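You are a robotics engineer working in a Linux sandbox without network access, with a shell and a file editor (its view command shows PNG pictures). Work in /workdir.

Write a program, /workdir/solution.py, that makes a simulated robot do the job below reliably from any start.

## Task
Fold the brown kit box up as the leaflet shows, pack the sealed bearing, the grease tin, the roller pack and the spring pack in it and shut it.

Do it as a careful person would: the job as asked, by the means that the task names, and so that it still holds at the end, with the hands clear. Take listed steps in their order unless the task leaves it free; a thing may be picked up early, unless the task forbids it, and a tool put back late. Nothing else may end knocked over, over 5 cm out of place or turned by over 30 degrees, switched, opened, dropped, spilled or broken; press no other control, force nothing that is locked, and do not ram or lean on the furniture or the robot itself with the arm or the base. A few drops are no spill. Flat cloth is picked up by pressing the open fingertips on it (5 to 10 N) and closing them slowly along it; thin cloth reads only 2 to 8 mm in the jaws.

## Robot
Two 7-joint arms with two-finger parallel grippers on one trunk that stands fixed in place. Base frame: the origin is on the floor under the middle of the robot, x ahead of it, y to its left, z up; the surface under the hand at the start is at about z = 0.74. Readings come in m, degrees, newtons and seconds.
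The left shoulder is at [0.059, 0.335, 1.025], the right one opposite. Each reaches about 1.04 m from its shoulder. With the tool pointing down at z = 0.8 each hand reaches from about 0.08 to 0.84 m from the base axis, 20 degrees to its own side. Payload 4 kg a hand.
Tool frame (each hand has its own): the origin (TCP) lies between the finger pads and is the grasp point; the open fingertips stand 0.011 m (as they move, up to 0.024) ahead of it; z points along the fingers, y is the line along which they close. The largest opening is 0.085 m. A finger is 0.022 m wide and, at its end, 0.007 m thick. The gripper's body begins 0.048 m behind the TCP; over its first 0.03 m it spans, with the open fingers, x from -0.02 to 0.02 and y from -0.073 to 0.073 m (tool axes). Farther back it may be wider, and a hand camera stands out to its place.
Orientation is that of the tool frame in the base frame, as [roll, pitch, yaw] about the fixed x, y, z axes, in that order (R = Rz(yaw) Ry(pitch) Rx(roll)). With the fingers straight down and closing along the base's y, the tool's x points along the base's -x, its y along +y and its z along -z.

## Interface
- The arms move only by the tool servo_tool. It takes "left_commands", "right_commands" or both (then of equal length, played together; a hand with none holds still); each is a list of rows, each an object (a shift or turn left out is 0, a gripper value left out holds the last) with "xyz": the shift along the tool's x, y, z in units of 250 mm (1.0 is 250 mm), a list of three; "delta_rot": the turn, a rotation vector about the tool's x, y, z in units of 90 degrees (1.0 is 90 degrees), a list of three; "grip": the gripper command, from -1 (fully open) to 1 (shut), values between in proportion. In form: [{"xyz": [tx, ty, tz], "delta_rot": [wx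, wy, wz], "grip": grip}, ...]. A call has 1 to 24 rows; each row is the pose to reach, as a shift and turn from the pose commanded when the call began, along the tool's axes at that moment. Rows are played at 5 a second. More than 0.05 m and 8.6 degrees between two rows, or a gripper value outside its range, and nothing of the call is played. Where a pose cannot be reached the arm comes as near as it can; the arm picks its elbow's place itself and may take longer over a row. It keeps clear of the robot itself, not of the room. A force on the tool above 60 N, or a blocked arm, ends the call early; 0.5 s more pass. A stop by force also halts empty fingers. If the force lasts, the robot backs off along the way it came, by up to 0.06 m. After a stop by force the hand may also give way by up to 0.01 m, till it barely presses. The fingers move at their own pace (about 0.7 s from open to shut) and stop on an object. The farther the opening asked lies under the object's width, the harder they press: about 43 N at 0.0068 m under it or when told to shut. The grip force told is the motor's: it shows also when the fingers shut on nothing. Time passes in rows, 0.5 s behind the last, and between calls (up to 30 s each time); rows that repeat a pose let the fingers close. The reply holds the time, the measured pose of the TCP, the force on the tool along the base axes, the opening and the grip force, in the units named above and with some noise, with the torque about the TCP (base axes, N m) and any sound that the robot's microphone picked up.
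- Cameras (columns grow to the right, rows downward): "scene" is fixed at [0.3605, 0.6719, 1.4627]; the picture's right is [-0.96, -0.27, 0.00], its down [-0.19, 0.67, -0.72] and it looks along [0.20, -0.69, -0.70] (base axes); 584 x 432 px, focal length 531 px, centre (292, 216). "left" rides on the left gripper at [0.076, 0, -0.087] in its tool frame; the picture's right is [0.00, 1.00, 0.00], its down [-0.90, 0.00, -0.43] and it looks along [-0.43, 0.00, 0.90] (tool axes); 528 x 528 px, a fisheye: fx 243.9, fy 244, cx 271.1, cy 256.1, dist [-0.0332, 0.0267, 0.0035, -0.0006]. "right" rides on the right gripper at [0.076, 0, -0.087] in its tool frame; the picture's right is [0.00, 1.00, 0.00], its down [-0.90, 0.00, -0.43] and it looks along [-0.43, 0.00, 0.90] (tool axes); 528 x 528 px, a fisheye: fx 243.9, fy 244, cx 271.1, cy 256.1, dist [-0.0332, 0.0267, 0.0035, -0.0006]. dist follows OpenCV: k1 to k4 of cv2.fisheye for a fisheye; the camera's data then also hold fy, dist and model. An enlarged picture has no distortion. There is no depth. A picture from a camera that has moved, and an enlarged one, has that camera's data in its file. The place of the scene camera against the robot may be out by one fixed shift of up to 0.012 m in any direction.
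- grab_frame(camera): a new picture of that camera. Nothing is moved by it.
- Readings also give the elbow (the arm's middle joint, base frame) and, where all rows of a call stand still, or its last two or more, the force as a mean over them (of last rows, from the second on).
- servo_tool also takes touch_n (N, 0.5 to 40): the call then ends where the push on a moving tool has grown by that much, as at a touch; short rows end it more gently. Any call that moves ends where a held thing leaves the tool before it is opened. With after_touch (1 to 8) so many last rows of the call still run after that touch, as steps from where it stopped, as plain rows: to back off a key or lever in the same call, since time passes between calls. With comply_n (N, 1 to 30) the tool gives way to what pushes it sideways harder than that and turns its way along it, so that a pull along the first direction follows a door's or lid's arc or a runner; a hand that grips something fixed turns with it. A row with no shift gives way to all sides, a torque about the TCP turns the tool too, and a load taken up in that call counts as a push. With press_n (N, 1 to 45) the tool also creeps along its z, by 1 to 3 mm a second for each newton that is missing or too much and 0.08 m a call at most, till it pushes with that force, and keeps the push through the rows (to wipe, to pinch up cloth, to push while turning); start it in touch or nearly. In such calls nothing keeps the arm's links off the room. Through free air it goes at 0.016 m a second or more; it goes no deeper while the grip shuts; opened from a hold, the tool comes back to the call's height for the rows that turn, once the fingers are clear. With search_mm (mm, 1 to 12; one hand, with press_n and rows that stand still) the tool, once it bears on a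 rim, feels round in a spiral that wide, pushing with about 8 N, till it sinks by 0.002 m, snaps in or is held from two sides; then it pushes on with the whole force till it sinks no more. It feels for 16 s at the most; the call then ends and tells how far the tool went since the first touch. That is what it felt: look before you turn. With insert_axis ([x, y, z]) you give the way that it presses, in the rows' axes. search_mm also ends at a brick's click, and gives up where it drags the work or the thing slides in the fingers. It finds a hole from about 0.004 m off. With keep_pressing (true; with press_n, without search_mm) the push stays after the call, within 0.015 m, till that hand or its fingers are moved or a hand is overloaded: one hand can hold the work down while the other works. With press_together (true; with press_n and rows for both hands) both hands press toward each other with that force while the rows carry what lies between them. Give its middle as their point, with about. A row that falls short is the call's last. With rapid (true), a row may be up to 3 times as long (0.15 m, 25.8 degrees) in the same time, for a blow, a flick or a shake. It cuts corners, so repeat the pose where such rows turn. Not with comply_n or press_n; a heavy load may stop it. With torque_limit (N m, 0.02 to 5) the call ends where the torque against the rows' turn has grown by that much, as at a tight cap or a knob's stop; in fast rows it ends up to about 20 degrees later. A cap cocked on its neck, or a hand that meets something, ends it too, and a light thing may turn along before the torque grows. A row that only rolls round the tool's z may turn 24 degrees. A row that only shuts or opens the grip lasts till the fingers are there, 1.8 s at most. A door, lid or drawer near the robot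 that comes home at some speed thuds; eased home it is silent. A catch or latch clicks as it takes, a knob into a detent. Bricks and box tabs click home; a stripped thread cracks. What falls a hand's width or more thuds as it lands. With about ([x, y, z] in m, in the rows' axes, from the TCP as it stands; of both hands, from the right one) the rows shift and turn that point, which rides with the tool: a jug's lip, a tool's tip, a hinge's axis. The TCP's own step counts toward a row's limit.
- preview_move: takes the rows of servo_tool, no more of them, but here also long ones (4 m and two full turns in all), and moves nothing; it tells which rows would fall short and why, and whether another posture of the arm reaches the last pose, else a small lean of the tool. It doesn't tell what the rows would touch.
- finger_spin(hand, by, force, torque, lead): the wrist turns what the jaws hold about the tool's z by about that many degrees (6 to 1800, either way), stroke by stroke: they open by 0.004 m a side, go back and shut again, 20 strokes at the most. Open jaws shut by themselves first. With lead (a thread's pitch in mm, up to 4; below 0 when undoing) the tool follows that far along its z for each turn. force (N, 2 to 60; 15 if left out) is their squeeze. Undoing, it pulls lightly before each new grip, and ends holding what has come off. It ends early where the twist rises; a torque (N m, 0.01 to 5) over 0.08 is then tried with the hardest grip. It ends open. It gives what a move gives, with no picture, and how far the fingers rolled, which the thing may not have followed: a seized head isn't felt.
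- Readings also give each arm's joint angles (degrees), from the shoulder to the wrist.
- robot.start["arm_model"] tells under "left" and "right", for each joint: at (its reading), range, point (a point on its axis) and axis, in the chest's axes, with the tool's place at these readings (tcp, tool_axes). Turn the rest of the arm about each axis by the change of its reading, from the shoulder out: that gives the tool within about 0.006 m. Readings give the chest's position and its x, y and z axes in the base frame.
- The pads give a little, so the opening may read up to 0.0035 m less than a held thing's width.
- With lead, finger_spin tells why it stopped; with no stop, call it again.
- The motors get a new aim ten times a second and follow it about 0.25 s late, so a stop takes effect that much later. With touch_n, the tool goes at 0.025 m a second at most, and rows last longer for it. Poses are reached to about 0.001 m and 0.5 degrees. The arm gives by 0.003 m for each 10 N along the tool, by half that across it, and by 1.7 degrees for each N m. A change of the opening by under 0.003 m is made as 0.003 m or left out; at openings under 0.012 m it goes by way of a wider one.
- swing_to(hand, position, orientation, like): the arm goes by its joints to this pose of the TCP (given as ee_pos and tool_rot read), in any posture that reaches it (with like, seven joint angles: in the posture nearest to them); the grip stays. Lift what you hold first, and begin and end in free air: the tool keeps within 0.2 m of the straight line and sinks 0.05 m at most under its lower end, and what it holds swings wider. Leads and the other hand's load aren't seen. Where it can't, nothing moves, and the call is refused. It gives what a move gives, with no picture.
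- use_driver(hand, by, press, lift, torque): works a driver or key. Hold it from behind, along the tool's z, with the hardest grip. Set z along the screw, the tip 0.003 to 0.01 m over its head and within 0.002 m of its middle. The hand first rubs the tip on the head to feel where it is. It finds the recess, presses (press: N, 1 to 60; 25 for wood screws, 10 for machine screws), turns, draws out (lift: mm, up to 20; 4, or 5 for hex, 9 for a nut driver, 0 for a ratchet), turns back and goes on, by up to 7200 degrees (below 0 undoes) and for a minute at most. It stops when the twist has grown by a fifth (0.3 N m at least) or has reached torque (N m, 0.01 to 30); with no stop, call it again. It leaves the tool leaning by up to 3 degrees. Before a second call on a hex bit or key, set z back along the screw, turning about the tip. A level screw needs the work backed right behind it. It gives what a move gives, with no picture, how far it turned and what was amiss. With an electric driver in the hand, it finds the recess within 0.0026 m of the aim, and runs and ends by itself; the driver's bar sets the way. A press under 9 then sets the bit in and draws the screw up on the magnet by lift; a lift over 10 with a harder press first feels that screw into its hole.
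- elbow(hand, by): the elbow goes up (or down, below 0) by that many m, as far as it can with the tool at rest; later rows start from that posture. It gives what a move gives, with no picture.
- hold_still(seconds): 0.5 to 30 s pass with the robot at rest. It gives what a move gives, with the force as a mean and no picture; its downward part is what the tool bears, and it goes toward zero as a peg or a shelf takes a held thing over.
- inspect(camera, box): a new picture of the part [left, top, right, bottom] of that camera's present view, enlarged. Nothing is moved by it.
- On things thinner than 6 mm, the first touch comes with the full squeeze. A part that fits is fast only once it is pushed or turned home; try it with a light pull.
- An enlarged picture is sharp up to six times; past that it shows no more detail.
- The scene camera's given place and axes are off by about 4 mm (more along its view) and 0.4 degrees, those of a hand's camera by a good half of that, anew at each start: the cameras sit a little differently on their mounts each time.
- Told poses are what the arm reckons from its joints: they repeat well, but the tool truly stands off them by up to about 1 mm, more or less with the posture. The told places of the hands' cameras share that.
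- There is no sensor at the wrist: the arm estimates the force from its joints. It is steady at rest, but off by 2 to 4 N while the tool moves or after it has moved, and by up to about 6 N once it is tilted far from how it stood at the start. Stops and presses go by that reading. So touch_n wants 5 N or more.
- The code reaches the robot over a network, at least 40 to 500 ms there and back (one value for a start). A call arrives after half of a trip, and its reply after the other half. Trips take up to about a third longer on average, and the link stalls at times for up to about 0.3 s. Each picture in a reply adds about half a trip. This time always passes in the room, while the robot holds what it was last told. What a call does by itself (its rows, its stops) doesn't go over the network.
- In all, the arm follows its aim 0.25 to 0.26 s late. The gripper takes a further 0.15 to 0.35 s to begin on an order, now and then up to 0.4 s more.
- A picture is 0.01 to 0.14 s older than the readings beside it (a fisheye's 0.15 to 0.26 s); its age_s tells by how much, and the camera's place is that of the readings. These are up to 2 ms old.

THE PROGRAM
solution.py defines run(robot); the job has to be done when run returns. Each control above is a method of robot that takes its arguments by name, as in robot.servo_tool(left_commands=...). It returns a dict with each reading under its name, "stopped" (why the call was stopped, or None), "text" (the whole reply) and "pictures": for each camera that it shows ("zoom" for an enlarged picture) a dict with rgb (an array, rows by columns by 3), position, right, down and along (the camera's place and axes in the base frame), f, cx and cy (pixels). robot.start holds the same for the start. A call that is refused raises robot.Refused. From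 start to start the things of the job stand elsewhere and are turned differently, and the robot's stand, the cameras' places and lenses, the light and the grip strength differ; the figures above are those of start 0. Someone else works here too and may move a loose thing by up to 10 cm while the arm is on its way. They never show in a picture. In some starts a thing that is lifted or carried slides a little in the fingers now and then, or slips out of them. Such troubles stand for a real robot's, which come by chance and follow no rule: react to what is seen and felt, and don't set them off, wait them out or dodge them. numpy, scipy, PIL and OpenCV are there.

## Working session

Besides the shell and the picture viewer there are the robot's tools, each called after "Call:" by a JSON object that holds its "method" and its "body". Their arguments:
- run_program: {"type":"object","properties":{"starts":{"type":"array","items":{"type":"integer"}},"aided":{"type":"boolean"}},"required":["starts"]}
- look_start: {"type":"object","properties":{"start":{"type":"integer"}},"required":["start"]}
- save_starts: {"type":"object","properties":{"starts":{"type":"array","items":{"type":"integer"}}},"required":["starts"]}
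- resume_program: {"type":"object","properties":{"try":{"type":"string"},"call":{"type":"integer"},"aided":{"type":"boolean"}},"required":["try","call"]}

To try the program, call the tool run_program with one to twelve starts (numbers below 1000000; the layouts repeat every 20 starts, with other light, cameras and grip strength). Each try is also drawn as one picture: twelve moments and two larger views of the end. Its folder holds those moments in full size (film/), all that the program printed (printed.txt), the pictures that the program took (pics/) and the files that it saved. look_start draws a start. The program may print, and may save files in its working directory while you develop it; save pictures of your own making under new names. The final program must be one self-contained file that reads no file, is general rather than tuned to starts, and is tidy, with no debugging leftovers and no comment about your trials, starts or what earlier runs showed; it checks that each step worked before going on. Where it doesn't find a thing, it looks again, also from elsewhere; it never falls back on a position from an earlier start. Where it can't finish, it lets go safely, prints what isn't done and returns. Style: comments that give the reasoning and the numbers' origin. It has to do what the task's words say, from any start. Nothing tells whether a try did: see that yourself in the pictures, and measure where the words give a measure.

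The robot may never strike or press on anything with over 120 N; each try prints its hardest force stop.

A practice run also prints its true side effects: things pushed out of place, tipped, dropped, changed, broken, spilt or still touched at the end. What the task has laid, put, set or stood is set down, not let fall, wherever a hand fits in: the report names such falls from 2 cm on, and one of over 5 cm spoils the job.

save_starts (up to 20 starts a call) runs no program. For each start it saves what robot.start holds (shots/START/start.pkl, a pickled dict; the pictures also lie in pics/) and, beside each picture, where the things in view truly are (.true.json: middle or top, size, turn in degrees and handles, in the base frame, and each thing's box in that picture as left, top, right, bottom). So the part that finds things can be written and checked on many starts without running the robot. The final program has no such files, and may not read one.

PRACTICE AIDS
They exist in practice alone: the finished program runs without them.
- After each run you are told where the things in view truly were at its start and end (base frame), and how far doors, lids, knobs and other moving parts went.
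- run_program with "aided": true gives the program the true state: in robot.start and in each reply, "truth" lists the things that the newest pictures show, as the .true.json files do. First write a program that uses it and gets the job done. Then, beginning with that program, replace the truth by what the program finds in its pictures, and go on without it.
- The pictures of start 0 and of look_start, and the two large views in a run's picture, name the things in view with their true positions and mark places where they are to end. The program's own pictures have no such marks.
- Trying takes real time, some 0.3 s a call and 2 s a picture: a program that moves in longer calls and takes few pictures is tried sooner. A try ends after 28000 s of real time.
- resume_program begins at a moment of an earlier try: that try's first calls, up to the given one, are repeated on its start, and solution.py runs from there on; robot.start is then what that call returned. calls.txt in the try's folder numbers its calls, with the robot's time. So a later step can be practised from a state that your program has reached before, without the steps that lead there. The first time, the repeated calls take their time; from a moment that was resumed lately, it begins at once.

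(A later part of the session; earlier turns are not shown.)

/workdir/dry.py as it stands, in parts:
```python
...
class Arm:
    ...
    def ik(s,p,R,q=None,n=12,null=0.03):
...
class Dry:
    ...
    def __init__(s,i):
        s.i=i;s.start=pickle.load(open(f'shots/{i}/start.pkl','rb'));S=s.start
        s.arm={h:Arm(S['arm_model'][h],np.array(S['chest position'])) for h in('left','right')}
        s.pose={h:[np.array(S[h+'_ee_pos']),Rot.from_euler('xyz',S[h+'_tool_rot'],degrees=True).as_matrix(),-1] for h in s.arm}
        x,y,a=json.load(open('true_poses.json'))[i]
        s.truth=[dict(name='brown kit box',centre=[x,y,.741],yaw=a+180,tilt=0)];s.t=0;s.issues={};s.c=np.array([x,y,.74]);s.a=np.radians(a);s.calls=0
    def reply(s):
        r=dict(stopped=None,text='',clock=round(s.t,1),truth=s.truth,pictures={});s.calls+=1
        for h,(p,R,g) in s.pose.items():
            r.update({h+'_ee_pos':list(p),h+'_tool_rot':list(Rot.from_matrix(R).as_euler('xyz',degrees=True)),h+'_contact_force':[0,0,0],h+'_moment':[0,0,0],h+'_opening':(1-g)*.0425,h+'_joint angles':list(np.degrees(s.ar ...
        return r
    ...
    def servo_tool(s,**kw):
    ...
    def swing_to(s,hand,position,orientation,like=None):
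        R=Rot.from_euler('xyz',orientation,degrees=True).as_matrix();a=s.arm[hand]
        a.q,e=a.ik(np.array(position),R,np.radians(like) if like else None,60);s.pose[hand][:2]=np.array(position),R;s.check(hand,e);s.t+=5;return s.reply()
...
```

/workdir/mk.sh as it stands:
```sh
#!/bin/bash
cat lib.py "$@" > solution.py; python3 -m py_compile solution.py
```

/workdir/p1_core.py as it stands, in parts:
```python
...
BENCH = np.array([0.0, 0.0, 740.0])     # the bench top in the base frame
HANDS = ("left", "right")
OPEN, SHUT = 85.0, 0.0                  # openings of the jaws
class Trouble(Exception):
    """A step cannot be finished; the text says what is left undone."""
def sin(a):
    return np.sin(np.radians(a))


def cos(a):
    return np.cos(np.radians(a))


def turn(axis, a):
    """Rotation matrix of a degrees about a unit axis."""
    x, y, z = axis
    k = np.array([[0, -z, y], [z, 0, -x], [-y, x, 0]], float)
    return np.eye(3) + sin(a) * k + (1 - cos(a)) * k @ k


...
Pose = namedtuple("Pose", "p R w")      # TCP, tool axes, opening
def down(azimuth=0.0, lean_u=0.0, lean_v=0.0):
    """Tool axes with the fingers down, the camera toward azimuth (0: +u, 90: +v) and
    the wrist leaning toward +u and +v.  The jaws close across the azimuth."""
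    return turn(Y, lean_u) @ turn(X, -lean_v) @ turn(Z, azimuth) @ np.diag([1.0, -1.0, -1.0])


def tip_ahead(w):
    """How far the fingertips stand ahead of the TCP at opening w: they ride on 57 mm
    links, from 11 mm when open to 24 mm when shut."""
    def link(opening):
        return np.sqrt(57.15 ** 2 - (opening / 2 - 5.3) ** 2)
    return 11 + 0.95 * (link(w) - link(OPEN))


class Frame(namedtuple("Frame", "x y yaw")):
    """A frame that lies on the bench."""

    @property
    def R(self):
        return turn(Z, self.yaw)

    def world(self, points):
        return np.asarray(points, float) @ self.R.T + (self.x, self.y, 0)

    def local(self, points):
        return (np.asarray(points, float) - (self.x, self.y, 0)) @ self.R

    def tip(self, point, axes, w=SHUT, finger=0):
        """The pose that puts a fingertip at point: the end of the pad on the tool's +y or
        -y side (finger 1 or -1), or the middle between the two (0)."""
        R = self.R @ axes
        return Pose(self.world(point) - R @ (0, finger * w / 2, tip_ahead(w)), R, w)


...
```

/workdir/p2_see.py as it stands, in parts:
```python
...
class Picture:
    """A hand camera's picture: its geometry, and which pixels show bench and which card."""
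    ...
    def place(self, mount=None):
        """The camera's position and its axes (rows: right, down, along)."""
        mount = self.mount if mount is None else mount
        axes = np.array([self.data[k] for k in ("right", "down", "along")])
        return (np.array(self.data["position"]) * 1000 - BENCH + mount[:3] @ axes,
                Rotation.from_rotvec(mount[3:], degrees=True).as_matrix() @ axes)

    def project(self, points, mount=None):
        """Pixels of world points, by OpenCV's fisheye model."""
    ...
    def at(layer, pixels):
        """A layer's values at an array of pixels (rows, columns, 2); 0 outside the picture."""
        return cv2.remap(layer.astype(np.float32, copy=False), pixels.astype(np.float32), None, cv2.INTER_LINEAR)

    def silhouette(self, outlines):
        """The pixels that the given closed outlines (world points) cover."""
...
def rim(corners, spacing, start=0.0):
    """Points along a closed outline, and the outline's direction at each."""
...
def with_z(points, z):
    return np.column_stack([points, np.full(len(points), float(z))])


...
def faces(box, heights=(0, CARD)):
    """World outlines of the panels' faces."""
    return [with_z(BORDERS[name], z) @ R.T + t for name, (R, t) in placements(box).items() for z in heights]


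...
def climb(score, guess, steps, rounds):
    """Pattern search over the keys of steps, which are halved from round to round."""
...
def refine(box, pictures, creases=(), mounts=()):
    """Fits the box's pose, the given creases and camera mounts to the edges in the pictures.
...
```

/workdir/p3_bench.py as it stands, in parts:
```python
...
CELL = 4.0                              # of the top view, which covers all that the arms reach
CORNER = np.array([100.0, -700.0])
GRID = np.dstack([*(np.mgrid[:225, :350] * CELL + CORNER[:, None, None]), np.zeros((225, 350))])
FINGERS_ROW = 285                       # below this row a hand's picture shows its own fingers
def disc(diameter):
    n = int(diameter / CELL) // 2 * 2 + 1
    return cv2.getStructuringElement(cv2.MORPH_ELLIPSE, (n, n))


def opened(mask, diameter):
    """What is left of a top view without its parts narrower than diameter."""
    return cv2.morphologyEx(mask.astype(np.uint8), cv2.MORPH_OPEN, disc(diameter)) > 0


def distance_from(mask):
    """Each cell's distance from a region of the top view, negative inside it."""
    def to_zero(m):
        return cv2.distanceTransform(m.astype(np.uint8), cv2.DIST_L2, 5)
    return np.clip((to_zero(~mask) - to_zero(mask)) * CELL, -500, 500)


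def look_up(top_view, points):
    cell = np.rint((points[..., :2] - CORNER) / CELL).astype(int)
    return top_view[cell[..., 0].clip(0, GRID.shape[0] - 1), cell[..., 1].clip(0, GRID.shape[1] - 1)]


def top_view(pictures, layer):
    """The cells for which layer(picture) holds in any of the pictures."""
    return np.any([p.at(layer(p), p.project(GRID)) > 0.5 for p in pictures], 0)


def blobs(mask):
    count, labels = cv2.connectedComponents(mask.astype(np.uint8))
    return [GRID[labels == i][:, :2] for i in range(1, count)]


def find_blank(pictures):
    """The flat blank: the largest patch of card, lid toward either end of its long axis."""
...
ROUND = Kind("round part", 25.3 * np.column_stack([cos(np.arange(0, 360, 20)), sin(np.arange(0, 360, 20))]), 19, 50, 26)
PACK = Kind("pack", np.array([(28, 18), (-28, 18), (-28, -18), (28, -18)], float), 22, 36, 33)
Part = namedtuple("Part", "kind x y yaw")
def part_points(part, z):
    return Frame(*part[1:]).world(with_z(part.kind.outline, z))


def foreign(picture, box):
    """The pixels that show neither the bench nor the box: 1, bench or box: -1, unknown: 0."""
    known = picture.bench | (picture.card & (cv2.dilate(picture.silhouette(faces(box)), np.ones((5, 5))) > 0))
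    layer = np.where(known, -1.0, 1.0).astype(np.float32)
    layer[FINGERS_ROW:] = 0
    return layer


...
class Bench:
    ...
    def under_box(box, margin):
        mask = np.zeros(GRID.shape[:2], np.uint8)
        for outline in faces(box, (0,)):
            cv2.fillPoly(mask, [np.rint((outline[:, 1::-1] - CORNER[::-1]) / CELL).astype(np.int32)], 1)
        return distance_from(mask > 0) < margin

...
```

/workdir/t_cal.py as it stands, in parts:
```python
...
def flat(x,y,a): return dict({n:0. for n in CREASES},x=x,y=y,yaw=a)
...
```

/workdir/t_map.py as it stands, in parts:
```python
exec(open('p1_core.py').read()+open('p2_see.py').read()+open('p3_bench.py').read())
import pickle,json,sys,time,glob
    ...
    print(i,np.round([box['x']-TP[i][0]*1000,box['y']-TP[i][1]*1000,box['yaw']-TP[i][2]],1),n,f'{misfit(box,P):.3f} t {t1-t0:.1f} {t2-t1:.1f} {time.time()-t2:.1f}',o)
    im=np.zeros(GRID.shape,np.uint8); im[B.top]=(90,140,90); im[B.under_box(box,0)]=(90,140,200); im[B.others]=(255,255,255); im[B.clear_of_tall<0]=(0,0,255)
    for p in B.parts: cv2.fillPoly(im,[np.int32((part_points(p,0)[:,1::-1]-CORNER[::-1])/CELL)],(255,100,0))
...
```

View /workdir/pics/a.png

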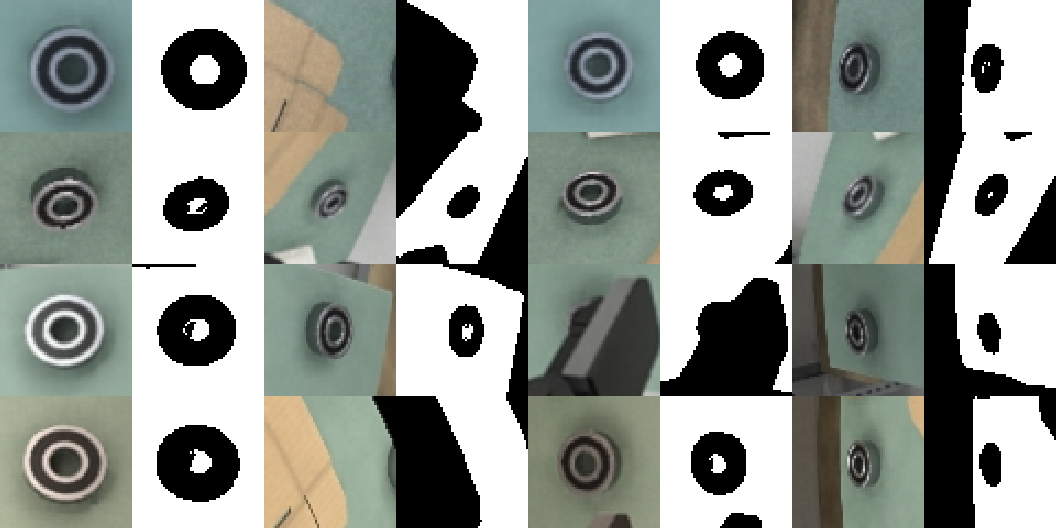

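```bash
cd /workdir && python3 - <<'E'
s=open('p3_bench.py').read()
i=s.index('def foreign(')
s=s[:i]+'''def on_box(picture, box):
    """The pixels that show card where the box is expected."""
    return picture.card & (cv2.dilate(picture.silhouette(faces(box)), np.ones((5, 5))) > 0)


def fit_part(spot, pictures, layers):
    """The part whose shape suits what lies near spot best, or None if none does.  The layers
    hold 1 for a foreign thing, -1 for bench or box and 0 where nothing can be told."""
    def windows(part):
        """For each picture, the layer's values on the part's top and on its sides."""
        corners = np.vstack([part_points(part, part.kind.height), part_points(part, 0)])
        for picture, layer in zip(pictures, layers):
            pixels = np.rint(picture.project(corners) * 8).astype(np.int32)
            left, top = np.maximum(pixels.min(0) // 8, 0)
            right, bottom = np.maximum(pixels.max(0) // 8 + 2, 0)
            window, pixels = layer[top:bottom, left:right], pixels - (8 * left, 8 * top)
            if window.size:
                mask = cv2.fillConvexPoly(np.zeros(window.shape, np.uint8), cv2.convexHull(pixels), 1, shift=3)
                cv2.fillConvexPoly(mask, pixels[:len(pixels) // 2], 2, shift=3)
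                yield window[mask == 2], window[mask == 1]

    def score(part):
        # Polished sides mirror the bench, so a side that looks bare does not count against.
        return sum(top.sum() + (sides > 0).sum() for top, sides in windows(part))

    fits = [Part(kind, **climb(lambda t: score(Part(kind, **t)), dict(x=spot[0], y=spot[1], yaw=yaw), steps, 4))
            for kind, yaws, steps in ((ROUND, [0], dict(x=4, y=4)), (PACK, range(0, 180, 45), dict(x=4, y=4, yaw=12)))
            for yaw in yaws]
    part = max(fits, key=score)
    # A part fills its top (but for the bearing's bore), and a wider one would not.
    wider = part._replace(kind=part.kind._replace(outline=part.kind.outline * 1.5))
    top, more = (np.concatenate([[]] + [top for top, _ in windows(p)]) for p in (part, wider))
    if top.sum() > max(100, 0.55 * abs(top).sum()) and more.sum() - top.sum() < 0.1 * (len(more) - len(top)):
        return part
    return None


class Bench:
    """A top view of the bench: where it ends and what else stands on it."""

    def __init__(self, pictures, box):
        bare = opened(top_view(pictures, lambda p: p.bench), 8)
        hull = cv2.convexHull(np.argwhere(opened(bare, 30))[:, ::-1].astype(np.int32))
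        top = cv2.fillConvexPoly(np.zeros(bare.shape, np.uint8), hull, 1) > 0
        self.outline = with_z(rim(hull[:, 0, ::-1] * CELL + CORNER, 20.0)[0], 0)
        self.inside = -distance_from(top)
        self.parts = self.find_parts(pictures, box)
        taken = top & ~bare & ~top_view(pictures, lambda p: on_box(p, box))
        # Whatever is broad may be tall, like the leaflet; leads and the like lie flat.
        tall = opened(taken, 70)
        others = taken & (self.inside > 8) & (distance_from(covered(faces(box, (0,)))) > 10)
        others &= distance_from(covered([part_points(part, 0) for part in self.parts])) > 14
        self.clear, self.clear_of_tall = distance_from(others | tall), distance_from(tall)

    def find_parts(self, pictures, box):
        """The parts that lie on the bench.  All have their tops about 20 mm above it, so at that
        height they show in the same place from every side; leads are too thin to fill 36 mm."""
        layers = []
        for picture in pictures:
            layer = np.where(picture.bench | on_box(picture, box), -1.0, 1.0) * picture.silhouette([self.outline])
            layer[FINGERS_ROW:] = 0
            layers.append(layer.astype(np.float32))
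        votes = np.array([p.at(layer, p.project(GRID + 20 * Z)) for p, layer in zip(pictures, layers)])
        solid = (votes.max(0) > 0.5) & (votes.min(0) > -0.5)
        filled = cv2.filter2D(solid.astype(np.float32), -1, disc(36) / disc(36).sum())
        parts = []
        for cells in blobs((filled > 0.6) & (self.inside > 0)):
            if len(cells) * CELL ** 2 < 5000:
                part = fit_part(cells.mean(0), pictures, layers)
                if part and all(np.hypot(part.x - other.x, part.y - other.y) > 30 for other in parts):
                    parts.append(part)
        return parts
'''
s=s.replace('''def blobs(mask):''','''def covered(outlines):
    """The cells under the given closed outlines."""
    mask = np.zeros(GRID.shape[:2], np.uint8)
    for outline in outlines:
        cv2.fillPoly(mask, [np.rint((outline[:, 1::-1] - CORNER[::-1]) / CELL).astype(np.int32)], 1)
    return mask > 0


def blobs(mask):''')
open('p3_bench.py','w').write(s)
t=open('t_map.py').read()
t=t.replace("im[B.top]","im[B.inside>0]").replace("B.under_box(box,0)","covered(faces(box))").replace("B.others","B.clear<0")
open('t_map.py','w').write(t)
E
python3 t_map.py 1 3 4 8 13 14 18 19
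```

```text
1 [-0.4  0.6 -0. ] 2304 0.000 t 0.4 1.1 2.0  sea:r 1 rol:p 2/-2 gre:r 2 spr:p 2/2 spr:p 334/-73
3 [-0.3 -1.2  0.2] 2088 0.000 t 0.4 1.4 2.1  gre:r 2 rol:p 1/-0 spr:p 2/2 sea:r 3
4 [-0.5  0.5  0.1] 2320 0.000 t 0.4 1.1 2.0  sea:r 1 rol:p 1/0 gre:r 2 spr:p 4/1
8 [-0.5  0.7 -0.1] 2151 0.000 t 0.7 1.2 0.9  rol:p 3/-2 sea:r 2 spr:p 3/1 gre:r 2
13 [ 0.2  1.  -0.1] 1496 0.001 t 0.5 1.5 1.2  sea:r 1 spr:p 4/-2 gre:r 2 rol:p 2/0
14 [ 0.4  0.  -0.1] 2322 0.000 t 0.7 1.1 2.0  spr:p 2/-4 rol:p 2/0 gre:r 2 sea:r 3
18 [-0.3  0.6 -0.2] 1771 0.000 t 0.4 1.4 2.0  sea:r 0 rol:p 3/-1 gre:r 1 spr:p 3/-8
19 [1.3 0.3 0.2] 2442 0.000 t 0.4 1.3 2.1  spr:p 1/-2 sea:r 2 gre:r 2 rol:p 2/1
```

View /workdir/pics/a.png

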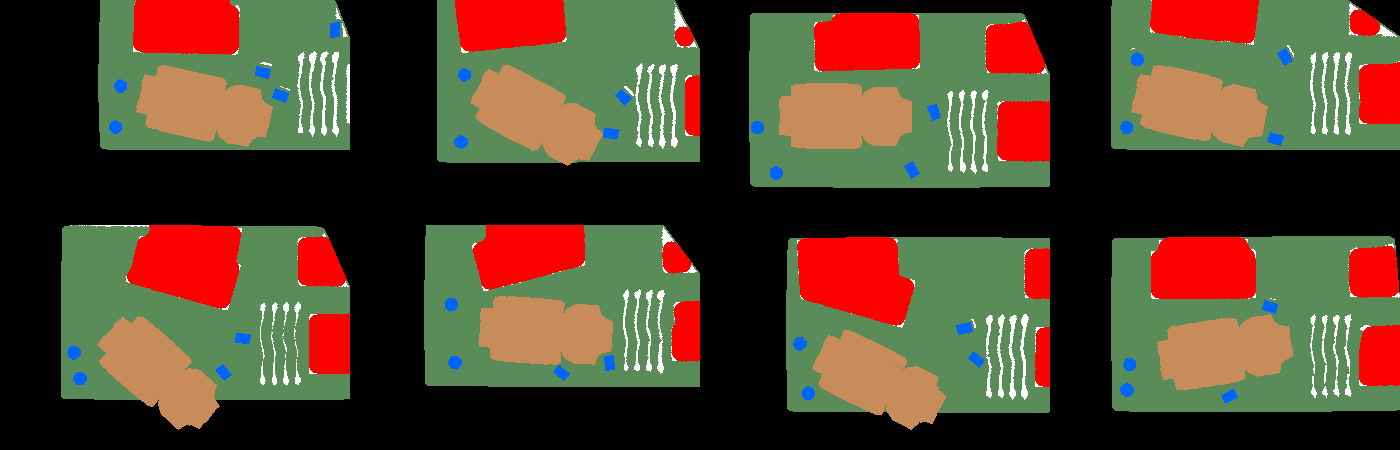

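```bash
cd /workdir
python3 - <<'E'
s=open('/workdir/p1_core.py').read()
i=s.index('class Frame(')
s=s[:i]+'''def tip(point, axes, w=SHUT, finger=0):
    """The pose that puts a fingertip at point: the end of the pad on the tool's +y or -y
    side (finger 1 or -1), or the middle between the two (0)."""
    return Pose(np.array(point, float) - axes @ (0, finger * w / 2, tip_ahead(w)), axes, w)


def shifted(pose, by):
    return pose._replace(p=pose.p + by)


def turn_between(a, b):
    """The rotation vector from pose a to pose b, in a's axes."""
    return Rotation.from_matrix(a.R.T @ b.R).as_rotvec(degrees=True)


def between(a, b, share):
    return Pose(a.p + (b.p - a.p) * share,
                a.R @ Rotation.from_rotvec(turn_between(a, b) * share, degrees=True).as_matrix(),
                a.w + (b.w - a.w) * share)


class Frame(namedtuple("Frame", "x y yaw")):
    """A frame that lies on the bench; it converts points and poses."""

    @property
    def R(self):
        return turn(Z, self.yaw)

    def world(self, what):
        if isinstance(what, Pose):
            return Pose(self.world(what.p), self.R @ what.R, what.w)
        return np.asarray(what, float) @ self.R.T + (self.x, self.y, 0)

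    def local(self, what):
        if isinstance(what, Pose):
            return Pose(self.local(what.p), self.R.T @ what.R, what.w)
        return (np.asarray(what, float) - (self.x, self.y, 0)) @ self.R

    def toward(self, other, share):
        return Frame(*(np.array(self) + (np.array(other) - self) * share))


WORLD = Frame(0.0, 0.0, 0.0)


class Arms:
    """Plays paths of absolute poses.  The robot's rows count from the pose last
    commanded, so that pose is kept here as the aim."""

    def __init__(self, robot):
        self.robot = robot
        self.reply = robot.start
        self.aim = {hand: self.measured(hand) for hand in HANDS}
        self.heard = ""

    def measured(self, hand):
        r = self.reply
        return Pose(np.array(r[hand + "_ee_pos"]) * 1000 - BENCH,
                    Rotation.from_euler("xyz", r[hand + "_tool_rot"], degrees=True).as_matrix(),
                    min(r[hand + "_opening"] * 1000, OPEN))

    def force(self, hand):
        return np.array(self.reply[hand + "_contact_force"])

    def lag(self, hand):
        """How far something keeps the tool from its aim: 2 to 3 N for each mm."""
        return self.measured(hand).p - self.aim[hand].p

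    def take_reading_as_aim(self, hand):
        self.aim[hand] = self.measured(hand)._replace(w=self.aim[hand].w)

    def swing(self, hand, pose, like):
        self.reply = self.robot.swing_to(
            hand=hand, position=((pose.p + BENCH) / 1000).tolist(), like=like,
            orientation=Rotation.from_matrix(pose.R).as_euler("xyz", degrees=True).tolist())
        self.aim[hand] = pose._replace(w=self.aim[hand].w)

    def cut(self, paths, step, step_turn):
        """Cuts the paths into rows of at most step mm and step_turn degrees; the hands
        reach their n-th waypoints together."""
        rows = {hand: [self.aim[hand]] for hand in paths}
        for i in range(max(map(len, paths.values()))):
            legs = {hand: (rows[hand][-1], path[min(i, len(path) - 1)]) for hand, path in paths.items()}
            n = max(max(np.linalg.norm(b.p - a.p) / step, np.linalg.norm(turn_between(a, b)) / step_turn, 1)
                    for a, b in legs.values())
            n = int(np.ceil(n - 1e-6))
            for hand, (a, b) in legs.items():
                rows[hand] += [between(a, b, (k + 1) / n) for k in range(n)]
        return {hand: poses[1:] for hand, poses in rows.items()}

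    def commands(self, hand, poses):
        aim = self.aim[hand]
        rows = [{"xyz": (aim.R.T @ (pose.p - aim.p) / 250).tolist(),
                 "delta_rot": (turn_between(aim, pose) / 90).tolist()} for pose in poses]
        if any(abs(pose.w - aim.w) > 1e-6 for pose in poses):
            for row, pose in zip(rows, poses):
                row["grip"] = float(np.clip(1 - 2 * pose.w / OPEN, -1, 1))
        return rows

    def move(self, frame, step=35.0, step_turn=7.0, settle=0, touch=None, carrying=False, **paths):
        """Moves the hands through waypoints given in frame, e.g. left=[a, b], right=[c], and stands
        for settle more rows.  False if a push of touch N ended it, or the load left the jaws."""
        paths = {hand: [frame.world(pose) for pose in path] for hand, path in paths.items()}
        rows = {hand: poses + poses[-1:] * settle for hand, poses in self.cut(paths, step, step_turn).items()}
        while any(rows.values()):
            # 22 rows of 7 degrees keep a call's turn under the half turn that a row can name.
            part = {hand: poses[:22] for hand, poses in rows.items()}
            orders = {hand + "_commands": self.commands(hand, poses) for hand, poses in part.items()}
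            self.reply = self.robot.servo_tool(**orders, **({"touch_n": touch} if touch else {}))
            self.heard += "".join(line for line in self.reply["text"].split("\\n") if line.startswith("heard"))
            stopped = self.reply["stopped"]
            if not stopped:
                for hand in part:
                    self.aim[hand], rows[hand] = part[hand][-1], rows[hand][22:]
                continue
            reached = np.argmin(sum(np.array([np.linalg.norm(pose.p - self.measured(hand).p) for pose in poses])
                                    for hand, poses in part.items()))
            for hand in part:
                self.aim[hand] = self.measured(hand)._replace(w=part[hand][reached].w)
            if "left the tool" in stopped and not carrying:
                # Card that slides through the jaws is part of folding it.
                rest = {hand: poses[reached + 1:] or poses[-1:] for hand, poses in rows.items()}
                rows = self.cut(rest, step, step_turn)
            elif touch or "left the tool" in stopped:
                return False
            else:
                raise Trouble("a move was stopped: " + stopped)
        return True
'''
open('/workdir/p1_core.py','w').write(s)
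import pickle,numpy as np
S=pickle.load(open('/workdir/shots/0/start.pkl','rb'))
for h in('left','right'): print(h,S['arm_model'][h]['range'])
E
grep -h "A(128)" old/*.py runs/012*/solution.py 2>/dev/null | sort | uniq | cut -c1-220; grep -h "fold_wing(\|fold_flap(\|raise_lid(\|wall_grip(" old/*.py runs/03[5-9]*/solution.py 2>/dev/null | grep -v "^def" | sort | uniq | cut -c1-200; ls runs/039*/ | head; grep -h "grip\|weight\|put" runs/039*/printed.txt | head -24 | cut -c1-140
```

```text
left [[-175.0, 175.0], [-126.0, 126.0], [-175.0, 175.0], [2.0, 145.0], [-175.0, 175.0], [-117.0, 117.0], [-175.0, 175.0]]
right [[-175.0, 175.0], [-126.0, 126.0], [-175.0, 175.0], [2.0, 145.0], [-175.0, 175.0], [-117.0, 117.0], [-175.0, 175.0]]
    b.move(**{h:[A(150),A(128),A(110),A(90),P(15,35,0),P(15,90,0)]},step=0.015); b.truth([h])
    b.move(**{h:[A(35),A(55),A(70),A(90),A(110),A(128),A(145),A(160),A(177),P(-L+15,4,0)]},step=0.007,settle=1); b.show(h,'over'); b.truth([h])
    b.move(left=[A(150),A(128),A(110),A(90),b.tip((s*105,0,42),Rl),b.tip((s*105,0,90),Rl)],step=0.015); b.truth(['left'])
    b.move(left=[A(35,40),A(55,39),A(70,38),A(90),A(110),A(128),A(145),A(160),A(177)],step=0.007,settle=1); b.show('left','over'); b.truth(['left'])
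    b.move(left=[b.tip((0,83,120),ori(0),40)],right=[b.tip((0,-320,120),ori(0),0)]); wall_grip(b)
    fold_flap(b,28); b.move(right=[b.tip((0,-300,260),ori(0),70)])
    fold_flap(b,33); b.move(right=[b.tip((0,-300,260),ori(0),70)])
    fold_wing(b,1); fold_wing(b,-1); fold_flap(b)
    raise_lid(b)
    wall_grip(b,15,22,15); drag(b,.50,.08,0); b.truth(['left','right'])
calls.txt
film
film.png
pics
printed.txt
solution.py
grip t=456.0 right err [-0.6  0.9 -1.5] rot 0.1 F [-0.9, 1.1, 1.0] w 35.6
spring pack weight 0.9099999999999999
put t=465.4 right err [-0.6  0.6  0.1] rot 0.5 F [-0.4, 1.4, 1.4] w 35.6
grip t=477.3 right err [ 0.1  0.6 -0.8] rot 0.3 F [-0.2, 0.9, 1.7] w 36.1
roller pack weight 1.8699999999999999
put t=487.1 right err [-0.3  0.9  0.2] rot 0.3 F [0.4, -0.1, -0.1] w 36.1
grip t=500.1 left err [ 0.  -0.2  0.1] rot 0.2 F [2.9, 0.4, -0.2] w 51.7
sealed bearing weight 0.6599999999999999
put t=507.9 left err [-0.6  0.2  0.2] rot 0.2 F [2.6, 1.8, -0.6] w 51.7
grip t=519.1 left err [-0.2 -0.2 -0.3] rot 0.2 F [4.3, 1.7, 1.5] w 48.8
grease tin weight -0.6799999999999999
put t=526.6 left err [-0.9  0.5 -0. ] rot 0.2 F [2.3, 1.2, 1.6] w 48.8
```

```bash
cd /workdir && for r in 034 035 036 037 038 039; do echo "-- $r"; sed -n '/^def run/,$p' runs/$r*/solution.py | cut -c1-200 | head -12; done; grep -h "^  T" runs/036*/printed.txt | cut -c1-130 | head -30 | awk 'NR%2==0'
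```

```text
-- 034
def run(robot):
    b=B(robot); b.truth(['left','right']); b.g['left']=1
    R=ori(0,0,-55)
    b.move(right=[b.tip((0,-330,130),R,0)]); b.move(right=[b.tip((0,-320,9),R,0),b.tip((0,-290,9),R,0),b.tip((0,-272,20),R,0)]);b.truth(['left','scene'])
    for a,l,lean in ((25,0,-50),(45,0,-45),(65,0,-35),(88,0,-30),(90,20,-30),(90,35,-20),(90,45,-20),(90,55,-15),(90,65,-15)):
        b.move(right=[b.tip((0,*chain(a,l,min(135,135-l*.7),-9)),ori(0,0,lean),0)],settle=1,step=.015); b.show('right',f'{a},{l}'); b.truth(['left','scene','right'])
        if a==88: wall_release(b); b.move(left=[b.tip((0,180,150),ori(-90,0,20),0)])
-- 035
def run(robot):
    b=B(robot); b.truth(['left','right']); b.g['left']=1
    Rr=ori(0,0,-20); Rl=ori(0,0,25)
    Q=lambda l,s=100: b.tip((0,*chain(90,l,s,-4)),Rr,0)
    b.move(left=[b.tip((0,130,130),Rl,0)]); b.move(left=[b.tip((0,100,60),Rl,0)])
    b.move(right=[Q(66),Q(72)],settle=1,step=.01); b.show('right'); b.truth(['right','scene'])
    b.move(left=[b.tip((0,80,58),Rl,0)],settle=1,step=.01); b.show('left'); b.truth(['right','scene','left'])
    for l in (75,78,81):
        b.move(right=[Q(l)],settle=1,step=.01); b.show('right'); b.truth(['right','scene'])
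    b.move(left=[b.tip((0,100,62),Rl,0),b.tip((0,140,130),Rl,0)],settle=1); b.truth(['right','scene','left'])
    for l in (84,87,90,92,94):
        b.move(right=[Q(l)],settle=1,step=.01); b.show('right'); b.truth(['right','scene'])
-- 036
def run(robot):
    b=B(robot); b.truth(['left','right'])
    b.move(left=[b.tip((0,83,120),ori(0),40)],right=[b.tip((0,-320,120),ori(0),0)]); wall_grip(b)
    raise_lid(b)
    b.move(right=[b.tip((0,*chain(a,0,175,-9)),ori(0,0,-30),0) for a in (80,60,45,30)]+[b.tip((0,-360,110),ori(0,0,-30),0)],step=.02); b.truth(['left','scene','right'])
    wall_release(b); R=ori(0,0,35)
    b.move(left=[b.tip((0,-60,130),R,0)])
    for a in (45,30,20,10):
        b.move(left=[b.tip((0,*chain(a,0,55,8)),R,0)],settle=1); b.show('left',f'{a}'); b.truth(['left','scene','right'])
    press(b,'left',(0,-190),R,(0,-4,24)); b.truth(['left','scene','right'])
    b.move(left=[b.tip((0,-170,60),R,0),b.tip((0,-100,130),R,0)],step=.01); b.truth(['left','scene','right'])
-- 037
def run(robot):
    b=B(robot); b.truth(['left','right'])
    wall_grip(b,15,22,15); drag(b,.50,.08,0); b.truth(['left','right'])
    repinch(b,-1); b.move(right=[b.tip((0,-320,120),ori(0),0)])
    raise_lid(b)
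    b.move(right=[b.tip((0,*chain(a,0,175,-9)),ori(0,0,-30),0) for a in (80,60,45,30)]+[b.tip((0,-360,110),ori(0,0,-30),0),b.tip((0,-340,240),ori(0,0,-30),0)],step=.02); b.truth(['left','scene','right
    fold_wing(b,1); fold_wing(b,-1); fold_flap(b)
-- 038
def run(robot):
    b=B(robot); b.truth(['left','right','scene']); b.g['left']=1
    b.move(right=[b.tip((0,-300,260),ori(0,0,-20),70)])
    fold_flap(b,33); b.move(right=[b.tip((0,-300,260),ori(0),70)])
    wall_release(b); b.move(left=[b.tip((0,220,200),ori(0),70)]); b.truth(['left','right','scene'])
    pack(b,'right','spring pack',(31,-38),36); pack(b,'right','roller pack',(-31,-38),36)
    b.move(right=[b.tip((0,-250,240),ori(0),70)])
    pack(b,'left','sealed bearing',(28.5,22),52); pack(b,'left','grease tin',(-28.5,22),49)
    b.truth(['left','right','scene'])
-- 039
def run(robot):
    b=B(robot); b.truth(['left','right','scene']); b.g['left']=1
    b.move(right=[b.tip((0,-300,260),ori(0,0,-20),70)])
    fold_flap(b,28); b.move(right=[b.tip((0,-300,260),ori(0),70)])
    wall_release(b); b.move(left=[b.tip((0,220,200),ori(0),70)]); b.truth(['left','right','scene'])
    pack(b,'right','spring pack',(31,-38),36); pack(b,'right','roller pack',(-31,-38),36)
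    b.move(right=[b.tip((0,-250,240),ori(0),70)])
    pack(b,'left','sealed bearing',(28.5,22),52); pack(b,'left','grease tin',(-28.5,22),49)
    b.truth(['left','right','scene'])
  T  ([0.498, 0.177], 0.0, 8) Lb=90 Lw=88 Rb=79 Rw=90
  T  ([0.498, 0.17], -0.3, 0) Lb=90 Lw=88 lid=17 flap=3 Rw=90
  T  ([0.498, 0.169], 0.0, 1) Lb=90 Lw=88 lid=56 flap=2 Rw=90
  T  ([0.498, 0.169], 0.0, 0) Lb=90 Lw=88 Rb=80 Rw=90
  T  ([0.498, 0.17], 0.0, 0) Lb=90 Lw=88 lid=18 Rb=80 Rw=90
  T  ([0.498, 0.17], 0.0, 0) Lb=90 Lw=88 lid=18 Rb=80 Rw=90
  T  ([0.498, 0.167], 0.0, 11) Lb=90 Lw=88 lid=10 Rb=80 Rw=89
```

```bash
cd /workdir && cat > p4_plan.py <<'E'


# ------------------------------------------------------------------ poses at the box, and room for them

def on_lid(back, lid, along, off=0.0, u=0.0):
    """The point so far along the lid and off its inner face, for these angles of the back
    wall's and the lid's creases."""
    slope = back + lid
    return np.array([u, -86.5 - 49 * cos(back) - along * cos(slope) + off * sin(slope),
                     1.5 + 49 * sin(back) + along * sin(slope) + off * cos(slope)])


def wing_grip(s, back, lid, fold, w, short=0.0):
    """Jaws on the wing of side s, 20 mm from its crease, or so far short of that.  They come
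    from the lid's free end along the crease, turned 15 degrees outward to pass the flap, so
    that rolling the wrist folds the wing."""
    along, inward = np.array([0, -cos(60), sin(60)]), np.array([0, sin(60), cos(60)])
    wing = s * cos(fold) * X + sin(fold) * inward
    z, x = -(along * cos(15) + wing * sin(15)), s * (wing * cos(15) - along * sin(15))
    return tip(on_lid(back, lid, 128, u=s * 77) + 20 * wing - short * z, np.column_stack([x, np.cross(z, x), z]), w)


def wing_pusher(s, u, back, lid, off):
    """A shut finger beside the wing of side s.  The two wrists lean apart."""
    return tip(on_lid(back, lid, 115, off, s * u), down(0, s * 13, -20 if s > 0 else 0))


def hand_balls(pose):
    """Centres and radii of balls that enclose the gripper, its camera and the wrist, as the
    other hand's camera shows them."""
    t, y = tip_ahead(pose.w), pose.w / 2
    balls = [(0, 0, -80, 34), (0, 0, -105, 39), (0, 0, -135, 40), (82, 0, -100, 27), (55, 0, -122, 18),
             (-42, 0, -112, 26)] + [(0, 0, z, 42) for z in range(-165, -290, -40)]
    for s in (1, -1):
        balls += [(x, s * (y + 3.5), t - z, 7) for x in (-5, 5) for z in (7, 24)]
        balls += [(0, s * (y + 11), t - 42, 15), (0, s * (0.75 * y + 24), t - 62, 16),
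                  (0, s * (0.35 * y + 44), -72, 18), (56, s * 20, -157, 30)]
    balls = np.array(balls + [(0, 0, -309, 52)], float)     # the last one is the wrist joint
    return pose.p + balls[:, :3] @ pose.R.T, balls[:, 3]


SHOULDER = {"left": np.array([59.0, 335, 285]), "right": np.array([59.0, -335, 285])}


def overreach(hand, wrist):
    """How far the wrist lies outside the range in which the elbow is neither stretched (735 mm
    from the shoulder, by the arm's model) nor doubled up."""
    distance = np.linalg.norm(wrist - SHOULDER[hand], axis=-1)
    return np.maximum(np.maximum(distance - 715, 300 - distance), 0)


def intrusion(bench, centres, radii):
    """How far balls reach into tall things.  The leaflet leans back by 20 degrees, and
    nothing on the bench is higher than 330 mm."""
    height = centres[..., 2]
    depth = radii + 12 - look_up(bench.clear_of_tall, centres) - height * sin(20)
    return np.maximum(depth * (height - radii < 330), 0).max(-1)


def patch(u, v):
    """Points 16 mm apart or less that cover a rectangle of the bench."""
    return with_z(np.stack(np.meshgrid(*(np.linspace(a, b, int(np.ceil((b - a) / 16)) + 1) for a, b in (u, v))),
                           -1).reshape(-1, 2), 0)


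# What a stage of the job needs: the hands' outermost poses, the ground that the card covers,
# the ground that fingers sweep, and the ground where a part could not be picked up.
Needs = namedtuple("Needs", "poses card fingers shadow")
LID_GROUND = np.vstack([patch((-117, 117), (-290, -140)), patch((-70, 70), (-338, -290))])
LID_NEEDS = Needs(
    [("right", tip((0, -365, 14), down(0, 0, -45))), ("right", tip((0, -110, 36), down(0, 0, -30))),
     ("right", tip((60, -113, 26), down(-90), 44)), ("left", tip((15, 83, 22), down(0, 15), 40))]
    + [("right", wing_grip(s, back, 0, 0, 70, short)) for s in SIDE for back, short in ((28, 87), (60, 0))]
    + [("right" if s > 0 else "left", wing_pusher(s, *stop))
       for s in SIDE for stop in ((130, 44, 20, 0), (85, 90, 62, 29))],
    np.vstack([patch((-85, 85), (-140, 88)), LID_GROUND]),
    patch((-20, 20), (-385, -338)),
    np.vstack([patch((-115, 115), (-140, 125)), patch((-150, 150), (-375, -140))]))
TRAY_NEEDS = Needs(
    [("left", tip((s * 137, 0, 0), down(90, s * 3), OPEN, s)) for s in SIDE]
    + [("left", tip((140, 0, 15), down(90, 3))), ("left", tip((0, 200, 3), down(0, 0, 30), 34, -1)),
       ("right", tip((40, 0, 3), down(0, 10, -35))), ("left", tip((123, 97, 26), down(90), 44, -1)),
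       ("right", tip((123, -97, 26), down(-90), 44, 1))],
    np.vstack([patch((-129, 129), (-140, 142)), patch((-78, 78), (142, 191)), LID_GROUND]),
    np.vstack([patch((-165, 165), (-16, 16)), patch((-20, 20), (191, 235))]),
    np.zeros((0, 3)))


def in_the_way(parts, ground):
    return [part for part in parts if np.linalg.norm(ground[:, :2] - part[1:3], axis=1).min() < part.kind.radius + 8]


def ground_needed(now, place, stages):
    """The ground that the box sweeps on its way from now to place, and that the stages need there."""
    return np.vstack([now.toward(place, share).world(stages[0].card) for share in np.linspace(0.125, 1, 8)]
                     + [place.world(np.vstack(needs[2:])) for needs in stages])


def place_cost(bench, now, place, stages):
    """What speaks against doing the stages with the box at place, in mm of dragging it."""
    flaws = 0.0
    for needs in stages:
        for hand, pose in needs.poses:
            centres, radii = hand_balls(pose)
            centres = place.world(centres)
            flaws += overreach(hand, centres[-1]) + intrusion(bench, centres, radii)
        flaws += max(0, 8 - look_up(bench.clear, place.world(needs.fingers)).min())
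    swept = np.vstack([now.toward(place, share).world(stages[0].card) for share in (0.25, 0.5, 0.75, 1)])
    flaws += max(0, min(8, look_up(bench.clear, now.world(stages[0].card)).min()) - look_up(bench.clear, swept).min())
    # The floor has to lie on the bench, and the lid's first half too.
    flaws += max(0, 10 - look_up(bench.inside, place.world(patch((-82, 82), (-135, 110)))).min())
    if TRAY_NEEDS is stages[0]:
        # A finger that lifts an edge has to come down wholly on the bench or wholly beside it.
        for edge in look_up(bench.inside, place.world([(-134, 0, 0), (134, 0, 0), (0, 194, 0)])):
            flaws += max(0, 16 - abs(edge))
    # The wrists' roll allows 15 degrees of yaw at most.
    flaws += 10 * max(0, abs(place.yaw) - 15)
    way = np.hypot(place.x - now.x, place.y - now.y) + 3 * abs(place.yaw - now.yaw)
    moved = in_the_way(bench.parts, ground_needed(now, place, stages))
    return 40 * flaws + way + 60 * (way > 0) + 3 * abs(place.yaw) + 120 * len(moved)


def best_place(bench, now, stages):
    """Where the box should lie for the stages: now, if moving it gains nothing."""
    def score(trial):
        return -place_cost(bench, now, Frame(**trial), stages)

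    seeds = sorted((dict(x=x, y=y, yaw=0.0) for x in range(400, 581, 30) for y in range(-20, 221, 40)), key=score)
    places = [Frame(**climb(score, seed, dict(x=16, y=16, yaw=6), 3)) for seed in seeds[-2:] + [now._asdict()]]
    return min([now] + places, key=lambda place: place_cost(bench, now, place, stages))


def parking_spot(bench, part, hand, ground):
    """The nearest spot for a part that is off the given ground and leaves room for the jaws."""
    taken = np.zeros(GRID.shape[:2], bool)
    cells = np.rint((ground[:, :2] - CORNER) / CELL).astype(int)
    taken[cells[:, 0].clip(0, taken.shape[0] - 1), cells[:, 1].clip(0, taken.shape[1] - 1)] = True
    others = covered([part_points(other, 0) for other in bench.parts if other is not part])
    room = np.min([distance_from(taken) - part.kind.radius - 16, distance_from(others) - 60, bench.inside - 36,
                   bench.clear - 48, bench.clear_of_tall - 70, -overreach(hand, GRID + 390 * Z)], 0)
    cost = np.linalg.norm(GRID[..., :2] - part[1:3], axis=2) - 40 * room
    return GRID[np.unravel_index(np.argmin(cost), cost.shape)]
E
cat > t_plan.py <<'E'
exec(''.join(open(f).read() for f in('p1_core.py','p2_see.py','p3_bench.py','p4_plan.py')))
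import pickle,json,sys,time,glob
from multiprocessing import Pool
def one(i):
    if glob.glob(f'views/{i}.pkl'): A=[d for d in pickle.load(open(f'views/{i}.pkl','rb')) if d['cam']!='scene']; D=[d for d in A if d['tag'] in('start','survey')]
    else: S=pickle.load(open(f'shots/{i}/start.pkl','rb')); A=D=[dict(cam=h,pic=S['pictures'][h]) for h in HANDS]
    M={h:np.zeros(6) for h in HANDS}; P=[Picture(d['pic'],M[d['cam']]) for d in D]
    box=find_blank(P); box,n=refine(box,P); B=Bench(P,box); now=Frame(box['x'],box['y'],box['yaw']); st=[TRAY_NEEDS,LID_NEEDS]
    t0=time.time(); pl=best_place(B,now,st); t1=time.time()-t0
    g=ground_needed(now,pl,st); W=in_the_way(B.parts,g)
    o=f'{i} n={len(B.parts)} {np.round(now)} -> {np.round(pl)} cost {place_cost(B,now,pl,st):.0f} park {len(W)} t {t1:.1f}'
    im=np.zeros(GRID.shape,np.uint8); im[B.inside>0]=(90,140,90); im[covered(faces(box))]=(70,110,150); im[covered(faces(dict(box,**pl._asdict())))]=(110,170,230); im[B.clear<0]=(255,255,255); im[B.clear_of_tall<0]=(0,0,255)
    for p in B.parts: im[covered([part_points(p,0)])]=(255,100,0)
    for p in W:
        h='left' if p.y>pl.y else 'right'
        q=parking_spot(B,p,h,np.vstack([g,now.world(st[0].card)])); n=p._replace(x=q[0],y=q[1]); B.parts=[n if k is p else k for k in B.parts]; im[covered([part_points(n,0)])]=(255,255,0); im[covered([part_points(p,0)])]=(255,0,255)
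    return o,im[::-1,::-1][30:200,20:]
with Pool(4) as pool: R=pool.map(one,list(map(int,sys.argv[1:])))
ims=[r[1] for r in R]; print('\n'.join(r[0] for r in R))
while len(ims)%4: ims.append(ims[0]*0)
cv2.imwrite('pics/a.png',np.vstack([np.hstack(ims[k:k+4]) for k in range(0,len(ims),4)]))
E
nproc; OMP_NUM_THREADS=1 python3 t_plan.py $(seq 0 19)
```

```text
2
0 n=3 [554.  47.  11.] -> [518.  31.   2.] cost 253 park 1 t 1.8
1 n=5 [585. -47. -13.] -> [516.  -4.   0.] cost 299 park 1 t 2.5
2 n=4 [442.  14.   9.] -> [454.  14.   9.] cost 98 park 0 t 1.0
3 n=3 [567.  13. -28.] -> [540.  20.   0.] cost 292 park 1 t 2.3
4 n=4 [532. 189.  -0.] -> [516. 100.   2.] cost 319 park 1 t 2.1
5 n=4 [584.  26.  22.] -> [516.  42.   4.] cost 437 park 2 t 1.9
6 n=3 [524. 155. -16.] -> [508. 103.   2.] cost 418 park 2 t 2.5
7 n=4 [456.  94. -27.] -> [490. -12.   6.] cost 986 park 2 t 2.3
8 n=4 [586. 168. -13.] -> [546.  48.  -1.] cost 344 park 1 t 4.3
9 n=5 [439.  61. -31.] -> [444. 164.   0.] cost 3647 park 2 t 3.6
10 n=3 [485.  29.  10.] -> [465.  29.  10.] cost 231 park 1 t 1.7
11 n=3 [484. -13.  17.] -> [468.   7.  11.] cost 258 park 1 t 1.9
12 n=2 [553.  29. -25.] -> [520.   8.   0.] cost 294 park 1 t 1.9
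13 n=4 [450. 113. -41.] -> [478. 108.   6.] cost 606 park 2 t 3.1
14 n=4 [577.  -9.  -4.] -> [536.  12.   0.] cost 357 park 2 t 2.3
15 n=2 [557.  -4. -14.] -> [516. -12.   0.] cost 263 park 1 t 3.0
16 n=2 [539. -38.  28.] -> [520. -16.   0.] cost 294 park 1 t 1.1
17 n=2 [627. -31.  13.] -> [547.  37.  -0.] cost 207 park 0 t 1.5
18 n=4 [408.  46. -26.] -> [468. 116.   0.] cost 3992 park 2 t 1.0
19 n=4 [482.  71.   8.] -> [482.  71.   8.] cost 145 park 1 t 0.6
```

View /workdir/pics/a.png

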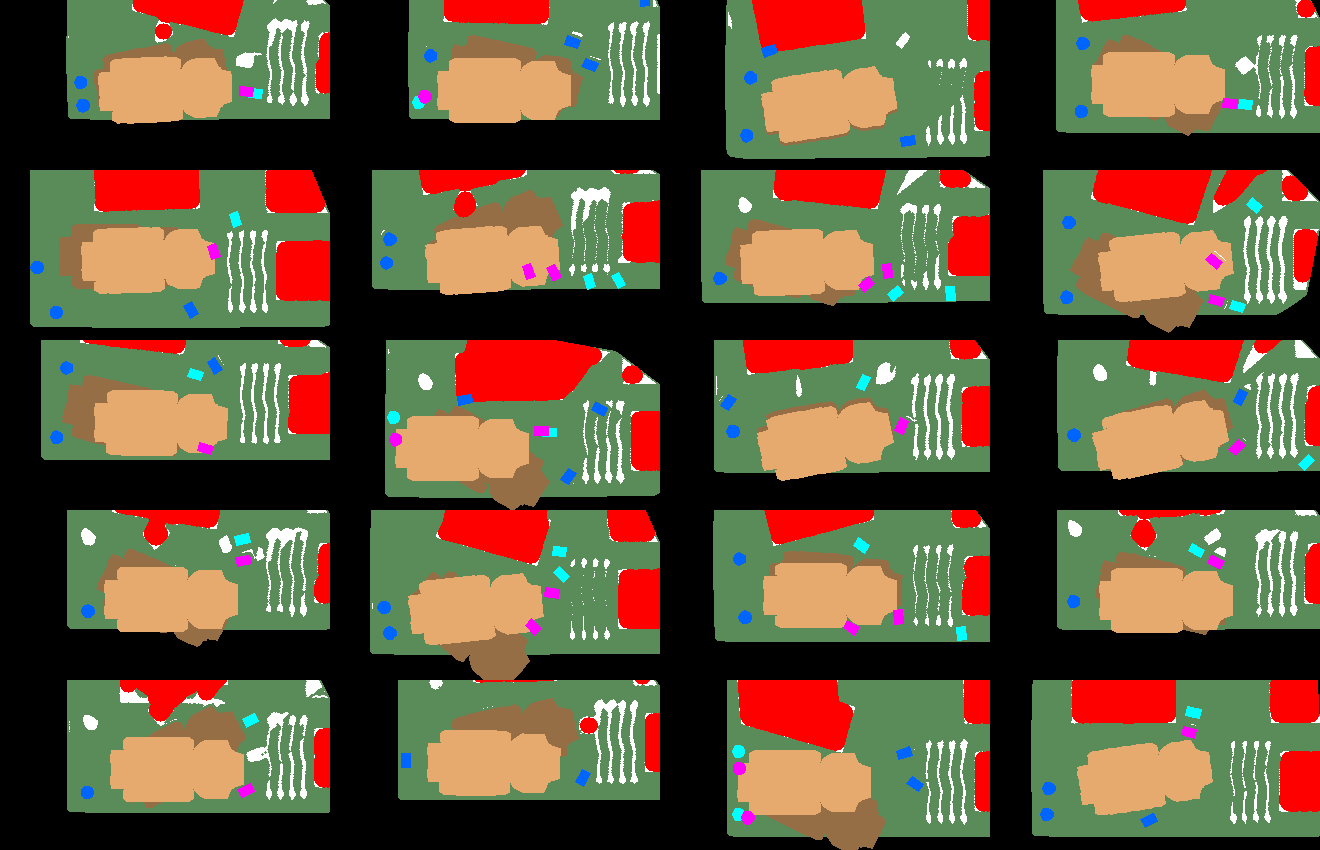

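```bash
cd /workdir && cat > t_ik.py <<'E'
exec(''.join(open(f).read() for f in('p1_core.py','p2_see.py','p3_bench.py','p4_plan.py')))
import dry
D=dry.Dry(0)
for x in (400,430,460,490):
  for y in (0,60,120):
    F=Frame(x,y,0); a=D.arm['right']; p0=Pose(np.array([380,-200,300.]),down(0,-25),85)
    q,e=a.ik((p0.p+BENCH)/1000,p0.R,np.radians([15,10,0,115,0,35,15]),60); o=''
    worst=np.full(7,999.); E=0; dmin=999
    for P in [tip((0,-330,240),down(0,0,-30)),wing_grip(-1,28,0,0,70,87),wing_grip(-1,28,0,0,70),wing_grip(-1,60,0,0,0),wing_grip(-1,60,0,50,0),wing_grip(-1,60,0,95,0)]:
        P=F.world(P)
        for f in np.linspace(0,1,8)[1:]:
            Q=between(p0,P,f); q,e=a.ik((Q.p+BENCH)/1000,Q.R,q,20); E=max(E,e)
            worst=np.minimum(worst,np.degrees(np.minimum(q-a.lim[:,0],a.lim[:,1]-q))); dmin=min(dmin,np.linalg.norm(hand_balls(Q)[0][-1]-SHOULDER['right']))
        p0=P
    print(x,y,round(E*1000),round(dmin),worst.round().astype(int))
E
python3 t_ik.py; python3 - <<'E'
import json
for i in (7,9,13,18,2,19):
    import glob
    T={}
    for f in glob.glob(f'/workdir/shots/{i}/pics/*.true.json'):
        for t in json.load(open(f))['things']: T[t['name']]=t
    print(i,[(k,t['centre'],t['size'],t['yaw'],t.get('tilt')) for k,t in T.items() if 'leaflet' in k])
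E
```

```text
400 0 89 187 [140 105 143   0  87  37  69]
400 60 118 175 [148 107 148   0  62  43  64]
400 120 102 184 [127 106 152   0  39  49  60]
430 0 49 213 [148 103 145   0  87  36  73]
430 60 72 203 [145 103 150   0  65  42  68]
430 120 60 210 [127 103 154   0  47  47  65]
460 0 5 240 [148 101 148   0  90  36  79]
460 60 23 231 [142 102 153   0  72  41  74]
460 120 14 237 [127 101 157   0  56  46  69]
490 0 0 268 [148 100 150   5  94  35  84]
490 60 0 260 [140 100 154   3  79  40  77]
490 120 0 264 [127 100 154   4  65  45  72]
7 [('box leaflet', [0.798, -0.013, 0.873], [0.42, 0.193, 0.265], -105.0, 0)]
9 []
13 [('box leaflet', [0.803, -0.037, 0.873], [0.42, 0.193, 0.265], -106.0, 0)]
18 [('box leaflet', [0.735, 0.066, 0.873], [0.42, 0.193, 0.265], -106.0, 0)]
2 []
19 [('box leaflet', [0.797, 0.084, 0.873], [0.42, 0.193, 0.265], -90.0, 0)]
```

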